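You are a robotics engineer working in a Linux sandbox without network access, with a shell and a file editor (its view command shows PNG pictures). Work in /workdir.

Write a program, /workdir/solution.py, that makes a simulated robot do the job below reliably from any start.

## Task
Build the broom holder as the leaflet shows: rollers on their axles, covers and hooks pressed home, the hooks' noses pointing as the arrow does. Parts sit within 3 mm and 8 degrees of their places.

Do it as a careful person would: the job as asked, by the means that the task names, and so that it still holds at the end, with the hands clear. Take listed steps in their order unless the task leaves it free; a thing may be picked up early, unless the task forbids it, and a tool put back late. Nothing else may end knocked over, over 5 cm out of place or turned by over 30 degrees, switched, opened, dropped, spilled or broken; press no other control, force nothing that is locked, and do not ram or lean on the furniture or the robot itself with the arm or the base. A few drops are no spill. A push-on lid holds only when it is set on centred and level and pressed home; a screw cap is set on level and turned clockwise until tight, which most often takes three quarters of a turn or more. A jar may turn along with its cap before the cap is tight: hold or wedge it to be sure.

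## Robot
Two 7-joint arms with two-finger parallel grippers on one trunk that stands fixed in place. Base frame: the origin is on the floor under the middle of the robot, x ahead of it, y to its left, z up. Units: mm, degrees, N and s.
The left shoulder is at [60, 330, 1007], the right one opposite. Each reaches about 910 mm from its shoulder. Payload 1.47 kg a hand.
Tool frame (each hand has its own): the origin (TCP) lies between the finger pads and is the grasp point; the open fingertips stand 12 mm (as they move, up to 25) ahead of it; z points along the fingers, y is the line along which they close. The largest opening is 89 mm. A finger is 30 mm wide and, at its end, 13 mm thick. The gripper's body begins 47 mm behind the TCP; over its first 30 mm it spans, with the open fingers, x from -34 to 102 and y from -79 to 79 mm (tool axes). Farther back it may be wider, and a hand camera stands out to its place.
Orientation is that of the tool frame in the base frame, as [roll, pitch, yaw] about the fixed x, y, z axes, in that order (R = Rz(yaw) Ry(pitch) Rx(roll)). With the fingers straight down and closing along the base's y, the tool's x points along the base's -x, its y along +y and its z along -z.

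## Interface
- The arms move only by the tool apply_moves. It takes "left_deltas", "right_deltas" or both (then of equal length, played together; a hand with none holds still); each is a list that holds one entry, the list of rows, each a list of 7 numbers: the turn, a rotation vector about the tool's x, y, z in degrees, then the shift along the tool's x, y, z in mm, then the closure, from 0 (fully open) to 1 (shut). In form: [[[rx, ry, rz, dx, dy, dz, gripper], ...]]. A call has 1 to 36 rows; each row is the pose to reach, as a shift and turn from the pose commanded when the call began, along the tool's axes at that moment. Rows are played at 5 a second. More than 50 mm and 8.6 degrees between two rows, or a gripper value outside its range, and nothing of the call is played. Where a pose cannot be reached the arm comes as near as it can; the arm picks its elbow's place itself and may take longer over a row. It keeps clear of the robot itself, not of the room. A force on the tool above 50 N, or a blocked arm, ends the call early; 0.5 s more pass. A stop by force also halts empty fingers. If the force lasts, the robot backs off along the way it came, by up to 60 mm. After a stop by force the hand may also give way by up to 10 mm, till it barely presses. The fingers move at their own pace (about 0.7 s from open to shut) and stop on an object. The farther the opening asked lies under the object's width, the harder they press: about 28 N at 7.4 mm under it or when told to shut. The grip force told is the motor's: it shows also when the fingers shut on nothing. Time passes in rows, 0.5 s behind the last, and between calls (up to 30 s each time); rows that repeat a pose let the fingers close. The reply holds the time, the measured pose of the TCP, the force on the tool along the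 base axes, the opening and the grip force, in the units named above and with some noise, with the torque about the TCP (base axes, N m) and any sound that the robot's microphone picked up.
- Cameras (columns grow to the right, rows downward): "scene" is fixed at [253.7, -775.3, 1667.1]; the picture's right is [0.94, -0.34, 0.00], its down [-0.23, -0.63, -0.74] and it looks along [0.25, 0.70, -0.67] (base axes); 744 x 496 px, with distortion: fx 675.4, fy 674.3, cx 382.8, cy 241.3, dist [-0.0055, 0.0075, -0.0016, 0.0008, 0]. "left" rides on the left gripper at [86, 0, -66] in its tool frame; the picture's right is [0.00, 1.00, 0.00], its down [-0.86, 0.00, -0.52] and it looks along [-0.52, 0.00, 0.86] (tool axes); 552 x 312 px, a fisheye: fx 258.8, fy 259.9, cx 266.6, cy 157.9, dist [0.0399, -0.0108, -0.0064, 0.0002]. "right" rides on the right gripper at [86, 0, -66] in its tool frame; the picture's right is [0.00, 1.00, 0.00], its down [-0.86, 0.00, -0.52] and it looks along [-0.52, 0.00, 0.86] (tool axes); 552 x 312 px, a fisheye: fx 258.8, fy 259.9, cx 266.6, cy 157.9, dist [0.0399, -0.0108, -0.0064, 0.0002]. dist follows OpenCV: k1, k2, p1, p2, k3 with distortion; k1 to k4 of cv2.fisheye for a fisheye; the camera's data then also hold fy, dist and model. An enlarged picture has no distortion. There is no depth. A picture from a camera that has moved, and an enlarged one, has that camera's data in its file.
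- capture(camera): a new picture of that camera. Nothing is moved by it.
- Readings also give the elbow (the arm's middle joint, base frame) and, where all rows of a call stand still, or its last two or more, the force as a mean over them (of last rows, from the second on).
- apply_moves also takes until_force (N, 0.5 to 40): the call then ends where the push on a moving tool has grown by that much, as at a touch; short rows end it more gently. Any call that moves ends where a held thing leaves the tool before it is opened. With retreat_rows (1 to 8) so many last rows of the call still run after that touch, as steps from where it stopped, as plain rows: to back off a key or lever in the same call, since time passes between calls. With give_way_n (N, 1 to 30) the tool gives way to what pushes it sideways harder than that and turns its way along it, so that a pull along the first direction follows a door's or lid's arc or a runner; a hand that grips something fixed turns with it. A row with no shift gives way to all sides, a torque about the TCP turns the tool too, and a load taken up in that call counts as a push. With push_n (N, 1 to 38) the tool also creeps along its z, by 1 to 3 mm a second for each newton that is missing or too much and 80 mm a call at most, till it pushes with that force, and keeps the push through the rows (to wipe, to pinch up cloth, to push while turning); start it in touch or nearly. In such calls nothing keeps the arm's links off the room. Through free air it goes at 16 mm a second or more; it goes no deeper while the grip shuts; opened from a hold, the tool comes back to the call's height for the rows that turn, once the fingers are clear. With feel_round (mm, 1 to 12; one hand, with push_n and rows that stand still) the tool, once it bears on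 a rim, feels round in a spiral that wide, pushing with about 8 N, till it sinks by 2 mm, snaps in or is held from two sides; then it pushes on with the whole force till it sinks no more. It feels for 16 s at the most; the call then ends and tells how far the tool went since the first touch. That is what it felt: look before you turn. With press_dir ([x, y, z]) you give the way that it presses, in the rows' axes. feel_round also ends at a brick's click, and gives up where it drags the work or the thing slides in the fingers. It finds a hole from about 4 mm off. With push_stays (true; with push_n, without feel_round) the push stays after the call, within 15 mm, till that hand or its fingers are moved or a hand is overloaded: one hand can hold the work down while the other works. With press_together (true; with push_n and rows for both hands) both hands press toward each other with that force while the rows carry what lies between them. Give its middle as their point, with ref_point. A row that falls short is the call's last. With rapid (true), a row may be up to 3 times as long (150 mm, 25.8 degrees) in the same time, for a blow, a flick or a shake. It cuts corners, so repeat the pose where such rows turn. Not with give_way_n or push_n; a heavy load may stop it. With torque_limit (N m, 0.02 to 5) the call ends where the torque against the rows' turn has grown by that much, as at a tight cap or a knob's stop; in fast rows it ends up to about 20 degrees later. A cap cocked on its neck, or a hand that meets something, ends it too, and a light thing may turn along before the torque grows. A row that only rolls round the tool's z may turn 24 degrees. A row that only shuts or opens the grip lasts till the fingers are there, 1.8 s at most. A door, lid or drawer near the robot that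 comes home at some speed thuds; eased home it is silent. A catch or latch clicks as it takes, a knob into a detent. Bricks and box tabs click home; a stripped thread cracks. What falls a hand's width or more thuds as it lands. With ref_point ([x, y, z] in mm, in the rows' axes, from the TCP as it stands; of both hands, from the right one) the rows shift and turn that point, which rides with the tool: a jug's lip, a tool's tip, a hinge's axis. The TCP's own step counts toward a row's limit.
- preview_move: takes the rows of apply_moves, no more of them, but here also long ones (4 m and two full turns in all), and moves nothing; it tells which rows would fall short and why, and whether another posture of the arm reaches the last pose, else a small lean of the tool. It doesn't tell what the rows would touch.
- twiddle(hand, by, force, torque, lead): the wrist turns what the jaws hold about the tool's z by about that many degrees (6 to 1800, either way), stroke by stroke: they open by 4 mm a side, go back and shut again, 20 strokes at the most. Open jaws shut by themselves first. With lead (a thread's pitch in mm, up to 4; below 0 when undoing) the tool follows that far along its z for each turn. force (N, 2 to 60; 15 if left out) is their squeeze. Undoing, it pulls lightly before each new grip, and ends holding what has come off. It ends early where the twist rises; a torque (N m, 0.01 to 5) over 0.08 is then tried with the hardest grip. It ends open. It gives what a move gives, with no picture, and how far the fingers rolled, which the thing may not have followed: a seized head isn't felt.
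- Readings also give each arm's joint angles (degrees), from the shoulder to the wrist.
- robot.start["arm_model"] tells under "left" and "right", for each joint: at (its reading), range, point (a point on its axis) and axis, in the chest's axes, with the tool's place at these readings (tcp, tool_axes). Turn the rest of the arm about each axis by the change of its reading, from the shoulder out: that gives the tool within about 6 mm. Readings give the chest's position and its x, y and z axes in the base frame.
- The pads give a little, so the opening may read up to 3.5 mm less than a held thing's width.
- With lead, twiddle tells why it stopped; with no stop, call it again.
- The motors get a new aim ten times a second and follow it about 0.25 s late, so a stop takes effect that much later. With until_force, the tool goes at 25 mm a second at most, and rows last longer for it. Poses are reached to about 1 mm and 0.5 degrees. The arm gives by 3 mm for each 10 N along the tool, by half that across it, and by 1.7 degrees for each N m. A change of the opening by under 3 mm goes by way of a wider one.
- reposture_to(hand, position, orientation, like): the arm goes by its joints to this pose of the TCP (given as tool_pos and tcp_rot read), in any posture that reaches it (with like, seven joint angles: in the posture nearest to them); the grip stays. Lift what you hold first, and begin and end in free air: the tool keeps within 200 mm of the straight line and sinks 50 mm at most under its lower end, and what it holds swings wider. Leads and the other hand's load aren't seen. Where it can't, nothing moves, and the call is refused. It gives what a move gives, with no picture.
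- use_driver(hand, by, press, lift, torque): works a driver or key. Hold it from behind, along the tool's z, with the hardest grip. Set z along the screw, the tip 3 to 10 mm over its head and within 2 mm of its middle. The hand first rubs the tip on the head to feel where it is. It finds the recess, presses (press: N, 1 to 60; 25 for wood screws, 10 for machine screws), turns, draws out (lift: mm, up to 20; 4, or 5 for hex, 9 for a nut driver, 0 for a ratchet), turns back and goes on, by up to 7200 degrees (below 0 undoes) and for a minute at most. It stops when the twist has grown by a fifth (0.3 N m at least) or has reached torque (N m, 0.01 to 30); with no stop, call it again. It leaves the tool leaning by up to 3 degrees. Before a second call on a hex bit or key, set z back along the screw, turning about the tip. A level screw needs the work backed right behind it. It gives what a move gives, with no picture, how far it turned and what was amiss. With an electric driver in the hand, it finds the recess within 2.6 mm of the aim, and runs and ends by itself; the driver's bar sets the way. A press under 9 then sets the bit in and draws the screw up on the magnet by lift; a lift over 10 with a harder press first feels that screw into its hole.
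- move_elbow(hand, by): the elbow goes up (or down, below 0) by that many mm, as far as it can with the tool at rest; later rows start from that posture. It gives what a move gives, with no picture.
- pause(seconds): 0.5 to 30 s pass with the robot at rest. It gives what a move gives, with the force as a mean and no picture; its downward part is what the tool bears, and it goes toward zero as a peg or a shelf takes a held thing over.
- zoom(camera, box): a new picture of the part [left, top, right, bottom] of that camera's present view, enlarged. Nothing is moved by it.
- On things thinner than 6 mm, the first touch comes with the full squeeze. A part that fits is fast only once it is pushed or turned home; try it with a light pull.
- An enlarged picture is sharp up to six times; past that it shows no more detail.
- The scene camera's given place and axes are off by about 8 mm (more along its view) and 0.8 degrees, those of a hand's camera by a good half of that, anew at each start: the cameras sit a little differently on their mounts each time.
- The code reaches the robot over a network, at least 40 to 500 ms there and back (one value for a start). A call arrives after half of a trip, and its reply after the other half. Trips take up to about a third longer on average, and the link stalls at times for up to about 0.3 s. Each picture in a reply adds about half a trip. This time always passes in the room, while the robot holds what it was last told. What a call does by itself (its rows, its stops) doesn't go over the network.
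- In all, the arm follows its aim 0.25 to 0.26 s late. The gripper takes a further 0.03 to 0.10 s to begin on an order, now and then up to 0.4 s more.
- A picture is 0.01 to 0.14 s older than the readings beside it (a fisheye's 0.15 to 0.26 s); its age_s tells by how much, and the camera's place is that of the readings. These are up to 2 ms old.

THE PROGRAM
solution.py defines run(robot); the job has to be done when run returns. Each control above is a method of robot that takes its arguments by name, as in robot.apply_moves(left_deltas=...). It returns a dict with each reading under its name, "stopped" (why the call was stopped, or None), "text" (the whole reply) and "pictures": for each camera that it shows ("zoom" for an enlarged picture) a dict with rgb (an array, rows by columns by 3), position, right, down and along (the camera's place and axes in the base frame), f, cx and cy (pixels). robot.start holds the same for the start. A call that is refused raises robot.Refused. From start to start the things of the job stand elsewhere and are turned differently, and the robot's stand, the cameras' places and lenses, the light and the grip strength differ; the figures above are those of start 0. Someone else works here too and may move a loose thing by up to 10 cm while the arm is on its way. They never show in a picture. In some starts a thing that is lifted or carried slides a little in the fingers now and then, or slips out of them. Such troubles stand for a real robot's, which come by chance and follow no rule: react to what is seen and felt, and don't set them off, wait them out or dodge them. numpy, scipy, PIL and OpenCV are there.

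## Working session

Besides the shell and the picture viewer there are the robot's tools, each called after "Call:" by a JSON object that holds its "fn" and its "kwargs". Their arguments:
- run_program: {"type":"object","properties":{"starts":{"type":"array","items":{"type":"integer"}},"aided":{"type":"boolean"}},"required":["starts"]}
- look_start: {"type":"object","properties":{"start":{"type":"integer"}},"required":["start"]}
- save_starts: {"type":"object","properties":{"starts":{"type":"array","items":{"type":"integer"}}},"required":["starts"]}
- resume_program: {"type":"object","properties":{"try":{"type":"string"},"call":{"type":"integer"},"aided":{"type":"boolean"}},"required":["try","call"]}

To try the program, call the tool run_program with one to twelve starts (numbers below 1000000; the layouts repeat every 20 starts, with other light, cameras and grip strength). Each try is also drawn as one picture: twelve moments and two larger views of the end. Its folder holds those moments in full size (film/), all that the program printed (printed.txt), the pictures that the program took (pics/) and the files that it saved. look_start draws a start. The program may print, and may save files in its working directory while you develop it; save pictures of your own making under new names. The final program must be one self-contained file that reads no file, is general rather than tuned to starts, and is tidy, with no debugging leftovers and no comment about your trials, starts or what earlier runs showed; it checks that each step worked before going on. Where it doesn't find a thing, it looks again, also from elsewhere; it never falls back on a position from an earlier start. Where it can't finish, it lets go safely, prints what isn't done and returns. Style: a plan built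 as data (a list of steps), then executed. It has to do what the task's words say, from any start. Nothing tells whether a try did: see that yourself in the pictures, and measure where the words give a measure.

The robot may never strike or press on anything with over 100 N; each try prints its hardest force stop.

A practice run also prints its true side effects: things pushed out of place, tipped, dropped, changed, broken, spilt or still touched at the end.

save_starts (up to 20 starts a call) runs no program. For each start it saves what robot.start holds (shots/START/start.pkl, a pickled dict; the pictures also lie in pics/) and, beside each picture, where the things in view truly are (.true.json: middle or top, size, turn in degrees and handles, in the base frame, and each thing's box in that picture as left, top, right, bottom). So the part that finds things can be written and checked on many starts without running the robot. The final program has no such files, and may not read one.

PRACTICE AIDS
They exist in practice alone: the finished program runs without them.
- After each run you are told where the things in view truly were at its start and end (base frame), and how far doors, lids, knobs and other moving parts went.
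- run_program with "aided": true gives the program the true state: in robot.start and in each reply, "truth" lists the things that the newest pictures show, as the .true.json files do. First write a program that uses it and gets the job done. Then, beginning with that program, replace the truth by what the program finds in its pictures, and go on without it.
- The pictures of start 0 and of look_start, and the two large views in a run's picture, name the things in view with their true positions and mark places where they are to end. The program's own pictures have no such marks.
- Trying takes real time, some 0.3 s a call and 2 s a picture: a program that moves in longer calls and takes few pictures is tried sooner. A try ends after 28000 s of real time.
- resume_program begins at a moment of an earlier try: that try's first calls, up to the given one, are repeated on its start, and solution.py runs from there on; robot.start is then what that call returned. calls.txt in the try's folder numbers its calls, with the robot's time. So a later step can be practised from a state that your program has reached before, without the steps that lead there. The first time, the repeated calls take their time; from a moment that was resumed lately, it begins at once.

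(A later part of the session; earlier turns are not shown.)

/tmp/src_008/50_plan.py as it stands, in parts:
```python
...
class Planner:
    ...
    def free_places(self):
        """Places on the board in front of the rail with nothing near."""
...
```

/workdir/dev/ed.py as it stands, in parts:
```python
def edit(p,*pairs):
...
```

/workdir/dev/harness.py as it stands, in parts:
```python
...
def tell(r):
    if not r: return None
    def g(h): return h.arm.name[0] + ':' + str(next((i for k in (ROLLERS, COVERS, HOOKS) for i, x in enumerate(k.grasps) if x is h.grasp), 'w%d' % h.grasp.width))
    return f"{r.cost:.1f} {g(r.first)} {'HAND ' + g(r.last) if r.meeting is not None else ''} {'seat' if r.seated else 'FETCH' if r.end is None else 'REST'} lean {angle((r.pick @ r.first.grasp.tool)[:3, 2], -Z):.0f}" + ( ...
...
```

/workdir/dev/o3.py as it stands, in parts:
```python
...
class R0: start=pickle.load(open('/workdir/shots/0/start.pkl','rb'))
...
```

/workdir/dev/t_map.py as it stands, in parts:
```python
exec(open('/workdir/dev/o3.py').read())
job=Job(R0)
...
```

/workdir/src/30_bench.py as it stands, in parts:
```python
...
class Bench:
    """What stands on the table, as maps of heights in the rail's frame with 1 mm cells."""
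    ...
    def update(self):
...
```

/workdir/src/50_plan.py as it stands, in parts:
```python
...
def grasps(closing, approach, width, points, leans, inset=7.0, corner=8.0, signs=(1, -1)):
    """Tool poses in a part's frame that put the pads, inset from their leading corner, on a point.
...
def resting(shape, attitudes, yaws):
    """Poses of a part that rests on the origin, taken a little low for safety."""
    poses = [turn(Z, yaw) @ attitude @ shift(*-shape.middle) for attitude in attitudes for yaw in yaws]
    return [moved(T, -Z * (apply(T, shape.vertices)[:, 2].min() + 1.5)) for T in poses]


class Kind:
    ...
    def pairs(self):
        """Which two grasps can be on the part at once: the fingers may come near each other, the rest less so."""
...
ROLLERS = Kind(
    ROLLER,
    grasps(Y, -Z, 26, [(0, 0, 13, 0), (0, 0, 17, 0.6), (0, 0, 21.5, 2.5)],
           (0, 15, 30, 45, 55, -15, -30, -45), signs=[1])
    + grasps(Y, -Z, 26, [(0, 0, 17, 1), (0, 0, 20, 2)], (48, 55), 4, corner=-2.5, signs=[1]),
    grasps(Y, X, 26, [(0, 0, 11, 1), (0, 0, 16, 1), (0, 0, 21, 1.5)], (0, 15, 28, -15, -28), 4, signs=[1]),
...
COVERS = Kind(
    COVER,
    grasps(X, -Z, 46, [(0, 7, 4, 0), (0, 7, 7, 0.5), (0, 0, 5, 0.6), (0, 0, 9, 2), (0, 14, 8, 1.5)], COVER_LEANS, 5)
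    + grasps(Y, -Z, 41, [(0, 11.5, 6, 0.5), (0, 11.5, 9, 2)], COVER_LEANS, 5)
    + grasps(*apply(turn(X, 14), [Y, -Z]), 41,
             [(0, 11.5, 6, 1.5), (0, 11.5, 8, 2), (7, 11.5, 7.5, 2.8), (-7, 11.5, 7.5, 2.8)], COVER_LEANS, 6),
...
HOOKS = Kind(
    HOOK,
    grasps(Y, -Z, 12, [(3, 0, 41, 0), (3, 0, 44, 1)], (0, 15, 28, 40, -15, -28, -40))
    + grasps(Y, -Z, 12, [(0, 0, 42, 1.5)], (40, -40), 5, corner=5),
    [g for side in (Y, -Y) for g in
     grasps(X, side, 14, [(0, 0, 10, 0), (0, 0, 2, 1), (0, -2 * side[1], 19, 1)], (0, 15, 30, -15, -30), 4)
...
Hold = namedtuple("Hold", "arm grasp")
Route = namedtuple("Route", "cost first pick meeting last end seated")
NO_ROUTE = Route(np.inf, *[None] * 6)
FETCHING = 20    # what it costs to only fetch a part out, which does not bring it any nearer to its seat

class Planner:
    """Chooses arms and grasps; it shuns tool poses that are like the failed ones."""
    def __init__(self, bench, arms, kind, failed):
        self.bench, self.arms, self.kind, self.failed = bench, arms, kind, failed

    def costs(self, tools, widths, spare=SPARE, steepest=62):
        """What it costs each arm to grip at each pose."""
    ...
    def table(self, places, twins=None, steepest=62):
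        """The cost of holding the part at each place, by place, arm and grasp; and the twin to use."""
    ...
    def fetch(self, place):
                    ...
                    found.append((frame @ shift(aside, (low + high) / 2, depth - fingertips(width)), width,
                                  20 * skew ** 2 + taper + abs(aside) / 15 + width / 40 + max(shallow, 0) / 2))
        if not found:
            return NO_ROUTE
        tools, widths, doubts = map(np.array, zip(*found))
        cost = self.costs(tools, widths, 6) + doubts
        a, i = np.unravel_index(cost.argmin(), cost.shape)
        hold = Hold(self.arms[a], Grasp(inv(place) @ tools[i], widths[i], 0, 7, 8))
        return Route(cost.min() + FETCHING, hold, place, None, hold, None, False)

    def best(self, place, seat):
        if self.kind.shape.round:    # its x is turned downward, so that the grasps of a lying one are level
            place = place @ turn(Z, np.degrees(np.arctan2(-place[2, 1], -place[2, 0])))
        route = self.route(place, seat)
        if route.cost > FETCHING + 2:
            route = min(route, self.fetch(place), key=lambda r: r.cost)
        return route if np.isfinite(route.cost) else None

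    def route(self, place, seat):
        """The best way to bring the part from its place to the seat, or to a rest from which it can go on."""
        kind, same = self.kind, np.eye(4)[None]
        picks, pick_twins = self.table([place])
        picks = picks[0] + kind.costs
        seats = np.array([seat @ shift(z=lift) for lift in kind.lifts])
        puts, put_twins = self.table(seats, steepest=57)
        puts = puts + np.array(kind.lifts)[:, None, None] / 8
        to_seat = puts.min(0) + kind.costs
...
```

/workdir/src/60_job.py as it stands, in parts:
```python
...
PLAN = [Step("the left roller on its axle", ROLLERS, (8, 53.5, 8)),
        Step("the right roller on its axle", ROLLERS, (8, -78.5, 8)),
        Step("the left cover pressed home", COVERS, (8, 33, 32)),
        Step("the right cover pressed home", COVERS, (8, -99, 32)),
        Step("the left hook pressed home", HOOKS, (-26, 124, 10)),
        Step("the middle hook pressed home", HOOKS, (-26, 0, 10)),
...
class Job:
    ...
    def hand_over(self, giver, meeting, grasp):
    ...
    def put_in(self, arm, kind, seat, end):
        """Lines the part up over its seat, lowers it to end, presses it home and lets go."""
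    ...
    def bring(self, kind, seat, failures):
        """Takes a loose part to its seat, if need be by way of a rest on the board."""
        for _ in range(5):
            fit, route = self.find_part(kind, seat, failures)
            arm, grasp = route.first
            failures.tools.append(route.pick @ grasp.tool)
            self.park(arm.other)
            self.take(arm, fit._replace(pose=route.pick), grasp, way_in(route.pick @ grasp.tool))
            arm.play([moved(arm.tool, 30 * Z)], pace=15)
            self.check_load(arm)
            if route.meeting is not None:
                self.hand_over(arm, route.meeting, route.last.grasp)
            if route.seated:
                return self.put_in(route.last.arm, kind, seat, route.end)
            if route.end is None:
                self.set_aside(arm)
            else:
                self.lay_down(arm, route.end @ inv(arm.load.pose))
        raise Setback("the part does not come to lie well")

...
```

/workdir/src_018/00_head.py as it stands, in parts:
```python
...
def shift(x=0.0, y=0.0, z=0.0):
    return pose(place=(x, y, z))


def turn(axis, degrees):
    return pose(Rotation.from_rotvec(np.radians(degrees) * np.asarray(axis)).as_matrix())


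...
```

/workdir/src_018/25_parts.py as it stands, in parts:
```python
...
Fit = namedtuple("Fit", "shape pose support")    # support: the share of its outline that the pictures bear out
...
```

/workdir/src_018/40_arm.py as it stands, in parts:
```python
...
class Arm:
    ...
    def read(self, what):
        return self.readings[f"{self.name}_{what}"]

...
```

```bash
cd /workdir; python - <<'E'
exec(open('/workdir/dev/ed.py').read())
s=open('src/50_plan.py').read()
i=s.index('    def route(self, place, seat):')
s=s[:i]+'''    def handing(self, air, onward):
        """What going on costs the giving and the taking hand, by meeting, giving arm and grasp."""
        takes = (air + onward)[:, ::-1]
        gives = air + np.stack([takes[..., fits].min(2, initial=np.inf) for fits in self.kind.pairs], 2)
        return gives + (2 if self.kind is HOOKS else 9), takes

    def route(self, place, seat):
        """The best way to bring the part from its place to the seat, or to a rest from which it can go on."""
        kind, same = self.kind, np.eye(4)[None]
        picks, pick_twins = self.table([place])
        picks = picks[0] + kind.costs
        seats = np.array([seat @ shift(z=lift) for lift in kind.lifts])
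        puts, put_twins = self.table(seats, steepest=57)
        puts = puts + np.array(kind.lifts)[:, None, None] / 8
        to_seat = puts.min(0) + kind.costs
        to_seat[:, kind.seating:] = np.inf
        ways = [to_seat]    # costs by arm and grasp: to the seat, handed to the seat, to a rest, handed to a rest
        if np.isfinite(picks).any() and (picks + to_seat).min() > 4:
            meetings = self.meetings()
            outward = -(meetings[:, None] @ kind.tools)[:, None, :, 1, 2] * [[arm.side] for arm in self.arms]
            air = np.where(outward > 0.2, self.table(meetings, same, 70)[0], np.inf)
            ways.append(self.handing(air, to_seat)[0].min(0))
            rests = (self.bench.free_places()[:, None] @ kind.rests).reshape(-1, 4, 4)
            if (picks + np.min(ways, 0)).min() > 7:
                lays, lay_twins = self.table(rests)
                onward = (lays + kind.costs + np.min(ways, 0)).min((1, 2))
                if kind is ROLLERS:    # set down aslant, a roller tips onto its end, as in its first rest
                    onward = np.repeat(onward[::len(kind.rests)], len(kind.rests))
                laid = lays + onward[:, None, None] + self.detour
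                ways += [laid.min(0), self.handing(air, laid.min(0))[0].min(0)]
        total = picks + np.array(ways)
        how, a, g = np.unravel_index(total.argmin(), total.shape)
        first, held, meeting = Hold(self.arms[a], kind.grasps[g]), place @ kind.twins[pick_twins[0, a, g]], None
        if how % 2:
            gives, takes = self.handing(air, ways[how - 1])
            m = gives[:, a, g].argmin()
            meeting, a, g = meetings[m], 1 - a, np.where(kind.pairs[g], takes[m, a], np.inf).argmin()
        ends, costs, twins = (seats, puts, put_twins) if how < 2 else (rests, laid, lay_twins)
        e = costs[:, a, g].argmin()
        return Route(total.min(), first, held, meeting, Hold(self.arms[a], kind.grasps[g]),
                     ends[e] @ kind.twins[twins[e, a, g]], how < 2)
'''
open('src/50_plan.py','w').write(s)
edit('50_plan.py',
('''self.bench, self.arms, self.kind, self.failed = bench, arms, kind, failed
''','''self.bench, self.arms, self.kind, self.failed = bench, arms, kind, failed
        self.detour = 3 + 2 * len(failed)    # what it costs to set the part down once more
'''),
('FETCHING = 20 ','FETCHING = 17 '),
('return Route(cost.min() + FETCHING, hold','return Route(cost.min() + FETCHING + self.detour, hold'),
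('if route.cost > FETCHING + 2:','if route.cost > FETCHING + self.detour + 2:'))
edit('60_job.py',
('''                self.hand_over(arm, route.meeting, route.last.grasp)
            if route.seated:
                return self.put_in(route.last.arm, kind, seat, route.end)
''','''                self.hand_over(arm, route.meeting, route.last.grasp)
                arm = arm.other
            if route.seated:
                return self.put_in(arm, kind, seat, route.end)
'''))
E
cat > dev/t_map2.py <<'E'
exec(open('/workdir/dev/o3.py').read())
job=Job(R0)
cases={'rl':(ROLLERS,turn(Y,90),range(10,180,45),(0,1)),'cf':(COVERS,turn(X,180),range(10,360,90),(2,3)),'ce':(COVERS,turn(X,-90),range(10,360,90),(2,3)),
 'cs':(COVERS,turn(Y,90),range(10,360,90),(2,3)),'cn':(COVERS,turn(X,-16.8),range(10,360,90),(2,3)),'hA':(HOOKS,turn(X,92.3),range(10,360,90),(4,6)),'hB':(HOOKS,turn(X,-92.3),range(10,360,90),(4,6)),'hn':(HOOKS,turn(Y,68),range(10,360,90),(4,6)),'hb':(HOOKS,turn(Y,-93),range(10,360,90),(4,6))}
for rx,ry in eval(sys.argv[1]):
  for name in sys.argv[2:]:
    kind,att,yaws,sis=cases[name]
    for si in sis:
        B=Bench(shift(rx,ry,762)); B.mounted=[Fit(s.kind.shape,B.rail@shift(*s.seat),1) for s in PLAN[:si]]; B.update()
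        seat=B.rail@shift(*PLAN[si].seat); P=Planner(B,job.arms,kind,[]); out=[]
        for T in resting(kind.shape,[att],yaws):
            place=B.rail@shift(-100,-40,1.5)@T
            if kind is ROLLERS: place=place @ turn(Z, np.degrees(np.arctan2(-place[2, 1], -place[2, 0])))
            r=P.route(place,seat); out.append(re.sub(' +',' ',tell(r).split(' lean')[0].replace('HAND','H').replace(' seat',''))+('' if r.seated else str(r.end[2,:3].round(1).tolist()).replace(' ','').replace('.0','')) if np.isfinite(r.cost) else 'NONE')
        print(rx,ry,name,si,' | '.join(out),flush=True)
E
(timeout 550 python dev/t_map2.py "[(740,-30)]" hB hA hn hb > /tmp/m1.txt 2>&1 &); timeout 550 python dev/t_map2.py "[(740,-30)]" cf ce cs cn rl > /tmp/m2.txt 2>&1; sleep 10; cat /tmp/m1.txt /tmp/m2.txt
```

```text
740 -30 hB 4 4.8 r:32 H l:16 | 4.8 r:47 H l:15 | 5.0 r:47 H l:15 | 4.7 r:32 H l:16
740 -30 hB 6 14.9 r:32 H l:30 REST[-0.9,0,0.4] | 16.2 r:47 H l:30 REST[-0.9,0,0.4] | 15.3 r:32 H l:30 REST[-0.9,0,0.4] | 14.8 r:32 H l:30 REST[-0.9,0,0.4]
740 -30 hA 4 6.4 l:84 H r:17 | 6.5 l:84 H r:17 | 9.2 l:79 H r:23 | 9.0 l:79 H r:23
740 -30 hA 6 6.5 l:84 H r:16 | 6.6 l:84 H r:16 | 8.7 l:79 H r:23 | 8.5 l:79 H r:23
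740 -30 hn 4 8.9 r:122 REST[-0.9,0,0.4] | 5.6 r:105 H l:22 | 5.3 r:105 H l:22 | 4.9 r:30 
740 -30 hn 6 8.8 l:105 H r:22 | 6.4 r:30  | 9.7 r:110 REST[-0.9,0,0.4] | 5.5 r:30 
740 -30 hb 4 7.4 r:127 H l:15 | 7.0 r:124 H l:15 | 6.5 r:124 H l:15 | 6.6 r:124 H l:15
740 -30 hb 6 NONE | NONE | NONE | NONE
740 -30 cf 2 26.0 l:158 H r:111 REST[0,-0.3,1] | 26.0 l:158 H r:111 REST[0,-0.3,1] | 23.0 l:160 H r:76 | 22.1 l:160 H r:76
740 -30 cf 3 21.2 l:158 H r:111 REST[0,-0.3,1] | 21.2 l:158 H r:111 REST[0,-0.3,1] | 14.0 r:159 REST[0,-1,0] | NONE
740 -30 ce 2 23.2 r:163 H l:133 REST[0,-0.3,1] | NONE | 13.7 r:55 REST[0,-0.3,1] | 23.8 r:163 H l:133 REST[0,-0.3,1]
740 -30 ce 3 9.3 r:162 REST[0,-1,0] | 8.9 r:165 REST[0,-1,0] | 6.3 r:55  | 9.2 r:162 REST[0,-1,0]
740 -30 cs 2 NONE | 16.4 l:111 REST[0,-0.3,1] | NONE | 8.6 r:76 
740 -30 cs 3 NONE | 12.6 l:111 REST[0,-0.3,1] | NONE | 12.3 r:111 REST[0,-0.3,1]
740 -30 cn 2 6.9 r:135  | 6.4 r:135  | 10.7 l:3 REST[0,-0.3,1] | 6.4 l:136 
740 -30 cn 3 4.0 r:48  | 3.7 r:40  | 3.3 r:40  | 3.1 r:2 
740 -30 rl 0 7.9 l:24  | 10.2 r:34 REST[-0.5,0,0.9] | 8.5 l:24  | 10.3 l:34 REST[-0.5,0,0.9]
740 -30 rl 1 9.3 l:35 REST[-0.5,0,0.9] | 9.3 r:34 REST[-0.5,0,0.9] | 9.2 r:25 REST[0.5,-0.1,0.9] | 9.2 r:35 REST[-0.5,0,0.9]
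```

```bash
cd /workdir; ls; ls src; cat build.sh; wc -l src/* solution.py
```

```text
__pycache__
build.sh
dev
final_018.py
final_024.py
mont.py
pics
runs
shots
solution.py
src
src_010
src_014
src_017
src_018
start0
00_head.py
10_shapes.py
15_hand.py
20_rail.py
25_parts.py
30_bench.py
40_arm.py
50_plan.py
60_job.py
#!/bin/bash
# build.sh dev | final
cd /workdir
if [ "$1" = final ]; then cat src/*.py | grep -v '#dev$' > solution.py; else cat src/*.py dev/harness.py $2 > solution.py; fi
python -m py_compile solution.py && wc -l solution.py
   100 src/00_head.py
   102 src/10_shapes.py
    46 src/15_hand.py
   199 src/20_rail.py
   123 src/25_parts.py
   143 src/30_bench.py
   195 src/40_arm.py
   246 src/50_plan.py
   506 src/60_job.py
  1633 solution.py
  3293 total
```

```bash
cd /workdir; cat src/00_head.py src/50_plan.py
```

```text
"""Builds the broom holder: two rollers, two covers and three hooks on the rail.

The hand cameras find the rail and calibrate themselves on it. Each part is then
located by fitting its outline, picked with a grasp that also suits its seat (handed
to the other arm, or set down and taken anew, where no such grasp exists), measured in
the fingers, put in, pressed home and checked. Lengths are in mm, poses are 4 x 4 matrices.
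"""
import contextlib
import functools
import itertools
import re
from collections import namedtuple

import cv2
import numpy as np
from scipy.ndimage import maximum_filter1d
from scipy.optimize import least_squares
from scipy.spatial import ConvexHull
from scipy.spatial.transform import Rotation

cv2.setNumThreads(1)


# ---------------------------------------------------------------- geometry

X, Y, Z = np.eye(3)


def pose(rotation=np.eye(3), place=(0, 0, 0)):
    T = np.eye(4)
    T[:3, :3], T[:3, 3] = rotation, place
    return T


def shift(x=0.0, y=0.0, z=0.0):
    return pose(place=(x, y, z))


def turn(axis, degrees):
    return pose(Rotation.from_rotvec(np.radians(degrees) * np.asarray(axis)).as_matrix())


def moved(T, by):
    return pose(T[:3, :3], T[:3, 3] + by)


def nudge(step):
    """The pose of a small step: three shifts, then a rotation vector in degrees."""
    return pose(Rotation.from_rotvec(step[3:6], degrees=True).as_matrix(), step[:3])


def step_of(T):
    return np.r_[T[:3, 3], Rotation.from_matrix(T[:3, :3]).as_rotvec(degrees=True)]


def inv(T):
    return np.linalg.inv(T)


def apply(T, points):
    """Points carried by one pose, or by each of a stack of poses."""
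    points = np.asarray(points, float)
    if T.ndim == 2:
        return points @ T[:3, :3].T + T[:3, 3]
    return points @ T[:, :3, :3].transpose(0, 2, 1) + T[:, None, :3, 3]


def unit(v):
    return v / (np.linalg.norm(v, axis=-1, keepdims=True) + 1e-12)


def dot(a, b):
    return np.sum(a * b, -1)


def angle(a, b):
    return np.degrees(np.arccos(np.clip(dot(unit(a), unit(b)), -1, 1)))


def swing(a, b):
    """The rotation vectors of the shortest turns that take directions a to b."""
    return unit(np.cross(a, b)) * np.radians(angle(a, b))[..., None]


def leaning(yaw, lean):
    """A tool that points down with its camera toward yaw, the camera's side raised by lean."""
    return turn(Z, yaw) @ turn(X, 180) @ turn(Y, lean)


def grid(*axes):
    return np.stack(np.meshgrid(*axes, indexing="ij"), -1).reshape(-1, len(axes))


def sample(image, pixels):
    """Image values at pixel positions of any shape; 0 outside the image."""
    flat = np.asarray(pixels, np.float32).reshape(-1, 2)
    padded = np.zeros((-(-max(len(flat), 1) // 1024) * 1024, 2), np.float32)
    padded[:len(flat)] = flat
    values = cv2.remap(image, padded.reshape(-1, 1024, 2), None, cv2.INTER_LINEAR)
    return values.reshape(len(padded), -1)[:len(flat)].reshape(pixels.shape[:-1] + image.shape[2:])


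# ---------------------------------------------------------------- grasps

SPARE = 12.0    # by how much the fingers open beyond a part's width
# A grasp's leeway is by how much the fingers may miss its width when they have closed.
Grasp = namedtuple("Grasp", "tool width cost spare leeway", defaults=[SPARE, 3])


def grasps(closing, approach, width, points, leans, inset=7.0, corner=8.0, signs=(1, -1)):
    """Tool poses in a part's frame that put the pads, inset from their leading corner, on a point.

    Each point is x, y, z and its cost. A leaning pad moves toward its raised side by up to corner."""
    found = []
    for sign, (*point, cost), lean in itertools.product(signs, points, leans):
        y = sign * closing
        aside = corner * np.clip(lean / 32, -1, 1)
        tool = (pose(np.c_[np.cross(y, approach), y, approach], point) @ turn(Y, lean)
                @ shift(aside, 0, inset - fingertips(width)))
        found.append(Grasp(tool, width, cost))
    return found


def resting(shape, attitudes, yaws):
    """Poses of a part that rests on the origin, taken a little low for safety."""
    poses = [turn(Z, yaw) @ attitude @ shift(*-shape.middle) for attitude in attitudes for yaw in yaws]
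    return [moved(T, -Z * (apply(T, shape.vertices)[:, 2].min() + 1.5)) for T in poses]


class Kind:
    """How a kind of part may be held, laid down and put in.

    Only the seating grasps hold it well enough to put it in; twins are the poses in which it looks the same.
    From above it is at least breadth mm broad. It meets the rail entry mm above its seat, is guided from
    guided mm down, may be let go at the lifts, and is pressed home at a point."""

    def __init__(self, shape, seating, others, twins, rests, breadth, entry, guided, lifts, press):
        self.shape, self.grasps, self.seating = shape, seating + others, len(seating)
        self.twins, self.rests = np.array(twins), np.array(rests)
        self.breadth, self.entry, self.guided, self.lifts, self.press = breadth, entry, guided, lifts, press
        self.tools = np.array([g.tool for g in self.grasps])
        self.widths, self.costs = np.array([[g.width, g.cost] for g in self.grasps]).T

    def has_entered(self, seat, place):
        """Whether the part, at a place, is on its way into its seat and not on the rim or beside it."""
        local = inv(seat) @ place
        foot = apply(local, self.shape.middle) - self.shape.middle if self.shape.round else local[:3, 3]
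        upright = abs(local[2, 2]) if self.shape.round else local[2, 2]
        return np.hypot(*foot[:2]) < 4.5 and foot[2] < self.guided and upright > np.cos(np.radians(12))

    def pairs(self):
        """Which two grasps can be on the part at once: the fingers may come near each other, the rest less so."""
        hands = [(T, hand_boxes(w, w + SPARE)) for T, w in zip(self.tools, self.widths)]

        def gaps(first):
            skins = [apply(T, box_skin(boxes[first:8], 12)[::3]) for T, boxes in hands]
            return np.array([[box_distance(boxes[first:], apply(inv(T), skin)).min() for skin in skins]
                             for T, boxes in hands])

        return (gaps(0) > 4) & (gaps(2) > 16)


ROLLER_FLIP = shift(*ROLLER.middle) @ turn(X, 180) @ shift(*-ROLLER.middle)
ROLLERS = Kind(
    ROLLER,
    grasps(Y, -Z, 26, [(0, 0, 13, 0), (0, 0, 17, 0.6), (0, 0, 21.5, 2.5)],
           (0, 15, 30, 45, 55, -15, -30, -45), signs=[1])
    + grasps(Y, -Z, 26, [(0, 0, 17, 1), (0, 0, 20, 2)], (48, 55), 4, corner=-2.5, signs=[1]),
    grasps(Y, X, 26, [(0, 0, 11, 1), (0, 0, 16, 1), (0, 0, 21, 1.5)], (0, 15, 28, -15, -28), 4, signs=[1]),
    [turn(Z, spin) @ flip for spin in range(0, 360, 15) for flip in (np.eye(4), ROLLER_FLIP)],
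    resting(ROLLER, [np.eye(4)], [0]) + resting(ROLLER, [turn(Y, 30)], range(0, 360, 45)),
    breadth=12, entry=22.5, guided=14.5, lifts=(1, 5, 9, 12), press=None)
COVER_LEANS = (0, 12, 25, 38, -12, -25, -38)
COVERS = Kind(
    COVER,
    grasps(X, -Z, 46, [(0, 7, 4, 0), (0, 7, 7, 0.5), (0, 0, 5, 0.6), (0, 0, 9, 2), (0, 14, 8, 1.5)], COVER_LEANS, 5)
    + grasps(Y, -Z, 41, [(0, 11.5, 6, 0.5), (0, 11.5, 9, 2)], COVER_LEANS, 5)
    + grasps(*apply(turn(X, 14), [Y, -Z]), 41,
             [(0, 11.5, 6, 1.5), (0, 11.5, 8, 2), (7, 11.5, 7.5, 2.8), (-7, 11.5, 7.5, 2.8)], COVER_LEANS, 6),
    grasps(X, Z, 46, [(0, 10, -1, 1)], (36, 50, -36, -50), 5) + grasps(X, Y, 46, [(0, 5, 5, 0.5)], (0, 25, -25), 6),
    [np.eye(4)], resting(COVER, [turn(X, -16.8), turn(X, -90)], range(0, 360, 30)),
    breadth=40, entry=9.0, guided=7.2, lifts=(0, 3), press=(0, 3, 10))
HOOKS = Kind(
    HOOK,
    grasps(Y, -Z, 12, [(3, 0, 41, 0), (3, 0, 44, 1)], (0, 15, 28, 40, -15, -28, -40))
    + grasps(Y, -Z, 12, [(0, 0, 42, 1.5)], (40, -40), 5, corner=5),
    [g for side in (Y, -Y) for g in
     grasps(X, side, 14, [(0, 0, 10, 0), (0, 0, 2, 1), (0, -2 * side[1], 19, 1)], (0, 15, 30, -15, -30), 4)
     + grasps(X, side, 25, [(8.2, 0, 40, 3)], (0, 25, -25), 4)]
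    + grasps(Y, X, 14, [(0, 0, 10, 0.5), (-2.5, 0, 12, 1)], (0, 22, 45, -22, -45), 4, corner=0)
    + grasps(Y, -X, 14, [(0, 0, 10, 0.5)], (0, 30, -30), 4),
    [np.eye(4)], resting(HOOK, [turn(X, 92.3), turn(X, -92.3), turn(Y, 68)], range(0, 360, 45)),
    breadth=12, entry=10.0, guided=8.2, lifts=(0, 3), press=(1, 0, 46.5))


def way_in(tools):
    """The direction, nearest to straight down, along which the fingers slide past a part."""
    closing = tools[..., :3, 1]
    return unit(closing * closing[..., 2:] - Z)


@functools.cache
def hand_skin(width, spare):
    """Points on the fingers' ends and on the rest of a hand that opens round a part."""
    boxes = hand_boxes(width, width + spare)
    return box_skin(boxes[:2], 4.5), np.vstack([box_skin(boxes[2:-1], 16), box_skin(boxes[-1:], 30)])


def risk(bench, tools, width, spare=SPARE):
    """How near the hand comes to things at these poses; infinite where it would touch."""
    fingers, body = hand_skin(width, spare)
    cost = np.full(len(tools), np.inf)
    i = np.flatnonzero(bench.room(bench.tight, tools, np.vstack([fingers[::9], body[::9]])) > 1)
    above = tools[i].copy()
    above[:, :3, 3] -= 12 * way_in(above)
    near = np.minimum(bench.room(bench.tight, tools[i], fingers), bench.room(bench.tight, above, fingers))
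    far, easy = bench.room(bench.wide, tools[i], body), bench.room(bench.easy, tools[i], fingers)
    cost[i] = np.where((near > 1) & (far > 4),
                       np.maximum(2.5 - near, 0) / 2 + np.maximum(15 - far, 0) / 8 + 1.0 * (easy < 0), np.inf)
    return cost


# ---------------------------------------------------------------- routes

# A route takes a part from where it lies: an arm grips it at pick, may hand it to the other arm at meeting,
# and the last arm to hold it leaves it at end: its seat, a rest, or (None) any free place.
Hold = namedtuple("Hold", "arm grasp")
Route = namedtuple("Route", "cost first pick meeting last end seated")
NO_ROUTE = Route(np.inf, *[None] * 6)
FETCHING = 17    # what it costs to only fetch a part out, which does not bring it any nearer to its seat


class Planner:
    """Chooses arms and grasps; it shuns tool poses that are like the failed ones."""

    def __init__(self, bench, arms, kind, failed):
        self.bench, self.arms, self.kind, self.failed = bench, arms, kind, failed
        self.detour = 3 + 2 * len(failed)    # what it costs to set the part down once more

    def costs(self, tools, widths, spare=SPARE, steepest=62):
        """What it costs each arm to grip at each pose."""
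        cost = np.array([arm.effort(tools, steepest) for arm in self.arms])
        for width in set(widths):
            i = np.flatnonzero((widths == width) & np.isfinite(cost).any(0))
            cost[:, i] += risk(self.bench, tools[i], width, spare)
        for tool in self.failed:
            cost += 3 * np.all(np.abs(tools - tool) < [0.3, 0.3, 0.3, 12], axis=(1, 2))
        return cost

    def table(self, places, twins=None, steepest=62):
        """The cost of holding the part at each place, by place, arm and grasp; and the twin to use."""
        kind = self.kind
        twins = kind.twins if twins is None else twins
        tools = np.asarray(places)[:, None, None] @ twins[:, None] @ kind.tools
        widths = np.broadcast_to(kind.widths, tools.shape[:3]).ravel()
        cost = self.costs(tools.reshape(-1, 4, 4), widths, SPARE, steepest)
        cost = cost.reshape(2, *tools.shape[:3]).transpose(1, 0, 3, 2)
        return cost.min(3), cost.argmin(3)

    def meetings(self):
        """Poses in the air, low over the board, at which one hand may take the part from the other."""
        shape = self.kind.shape
        middle = apply(self.bench.rail, [-70, 0, 85]) * [1, 0.5, 1]
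        return np.array([pose(R, middle - R @ shape.middle) for R in Rotation.random(700, random_state=0).as_matrix()])

    def fetch(self, place):
        """The best of all grips, sure or not, that get the part out of a tight spot."""
        shape = self.kind.shape
        middle, skin = apply(place, shape.middle), apply(place, shape.skin[:1500])
        frames = np.array([moved(leaning(yaw, lean) @ turn(X, roll), middle) for yaw, lean, roll in
                           itertools.product(range(0, 360, 12), range(-36, 49, 12), (-15, 0, 15))])
        found = []
        for frame in frames[np.isfinite([arm.effort(frames @ shift(z=-20)) for arm in self.arms]).any(0)]:
            points = apply(inv(frame), skin)
            for aside, depth in itertools.product(range(-25, 26, 5), np.arange(-10, 12, 2.5)):
                beyond = np.maximum(np.abs(points[:, 0] - aside) - 15, points[:, 2] - depth)
                held, near = points[beyond < -2], points[beyond < 1.5]
                if len(held) < 35:
                    continue
                low, high = held[:, 1].min(), held[:, 1].max()
                pads = held[held[:, 1] < low + 0.7], held[held[:, 1] > high - 0.7]
                skew = np.linalg.norm((pads[0].mean(0) - pads[1].mean(0))[::2]) / (high - low)
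                taper, shallow = np.ptp(near[:, 1]) - (high - low), 5 - depth + np.vstack(pads)[:, 2].mean()
                if skew < 0.6 and taper < 4 and high - low > 8:
                    low, high = near[:, 1].min(), near[:, 1].max()
                    width = 2 * round((high - low + 1) / 2)
                    found.append((frame @ shift(aside, (low + high) / 2, depth - fingertips(width)), width,
                                  20 * skew ** 2 + taper + abs(aside) / 15 + width / 40 + max(shallow, 0) / 2))
        if not found:
            return NO_ROUTE
        tools, widths, doubts = map(np.array, zip(*found))
        cost = self.costs(tools, widths, 6) + doubts
        a, i = np.unravel_index(cost.argmin(), cost.shape)
        hold = Hold(self.arms[a], Grasp(inv(place) @ tools[i], widths[i], 0, 7, 8))
        return Route(cost.min() + FETCHING + self.detour, hold, place, None, hold, None, False)

    def best(self, place, seat):
        if self.kind.shape.round:    # its x is turned downward, so that the grasps of a lying one are level
            place = place @ turn(Z, np.degrees(np.arctan2(-place[2, 1], -place[2, 0])))
        route = self.route(place, seat)
        if route.cost > FETCHING + self.detour + 2:
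            route = min(route, self.fetch(place), key=lambda r: r.cost)
        return route if np.isfinite(route.cost) else None

    def handing(self, air, onward):
        """What going on costs the giving and the taking hand, by meeting, giving arm and grasp."""
        takes = (air + onward)[:, ::-1]
        gives = air + np.stack([takes[..., fits].min(2, initial=np.inf) for fits in self.kind.pairs], 2)
        return gives + (2 if self.kind is HOOKS else 9), takes

    def route(self, place, seat):
        """The best way to bring the part from its place to the seat, or to a rest from which it can go on."""
        kind, same = self.kind, np.eye(4)[None]
        picks, pick_twins = self.table([place])
        picks = picks[0] + kind.costs
        seats = np.array([seat @ shift(z=lift) for lift in kind.lifts])
        puts, put_twins = self.table(seats, steepest=57)
        puts = puts + np.array(kind.lifts)[:, None, None] / 8
        to_seat = puts.min(0) + kind.costs
        to_seat[:, kind.seating:] = np.inf
        ways = [to_seat]    # costs by arm and grasp: to the seat, handed to the seat, to a rest, handed to a rest
        if np.isfinite(picks).any() and (picks + to_seat).min() > 4:
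            meetings = self.meetings()
            outward = -(meetings[:, None] @ kind.tools)[:, None, :, 1, 2] * [[arm.side] for arm in self.arms]
            air = np.where(outward > 0.2, self.table(meetings, same, 70)[0], np.inf)
            ways.append(self.handing(air, to_seat)[0].min(0))
            rests = (self.bench.free_places()[:, None] @ kind.rests).reshape(-1, 4, 4)
            if (picks + np.min(ways, 0)).min() > 7:
                lays, lay_twins = self.table(rests)
                onward = (lays + kind.costs + np.min(ways, 0)).min((1, 2))
                if kind is ROLLERS:    # set down aslant, a roller tips onto its end, as in its first rest
                    onward = np.repeat(onward[::len(kind.rests)], len(kind.rests))
                laid = lays + onward[:, None, None] + self.detour
                ways += [laid.min(0), self.handing(air, laid.min(0))[0].min(0)]
        total = picks + np.array(ways)
        how, a, g = np.unravel_index(total.argmin(), total.shape)
        first, held, meeting = Hold(self.arms[a], kind.grasps[g]), place @ kind.twins[pick_twins[0, a, g]], None
        if how % 2:
            gives, takes = self.handing(air, ways[how - 1])
            m = gives[:, a, g].argmin()
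            meeting, a, g = meetings[m], 1 - a, np.where(kind.pairs[g], takes[m, a], np.inf).argmin()
        ends, costs, twins = (seats, puts, put_twins) if how < 2 else (rests, laid, lay_twins)
        e = costs[:, a, g].argmin()
        return Route(total.min(), first, held, meeting, Hold(self.arms[a], kind.grasps[g]),
                     ends[e] @ kind.twins[twins[e, a, g]], how < 2)
```

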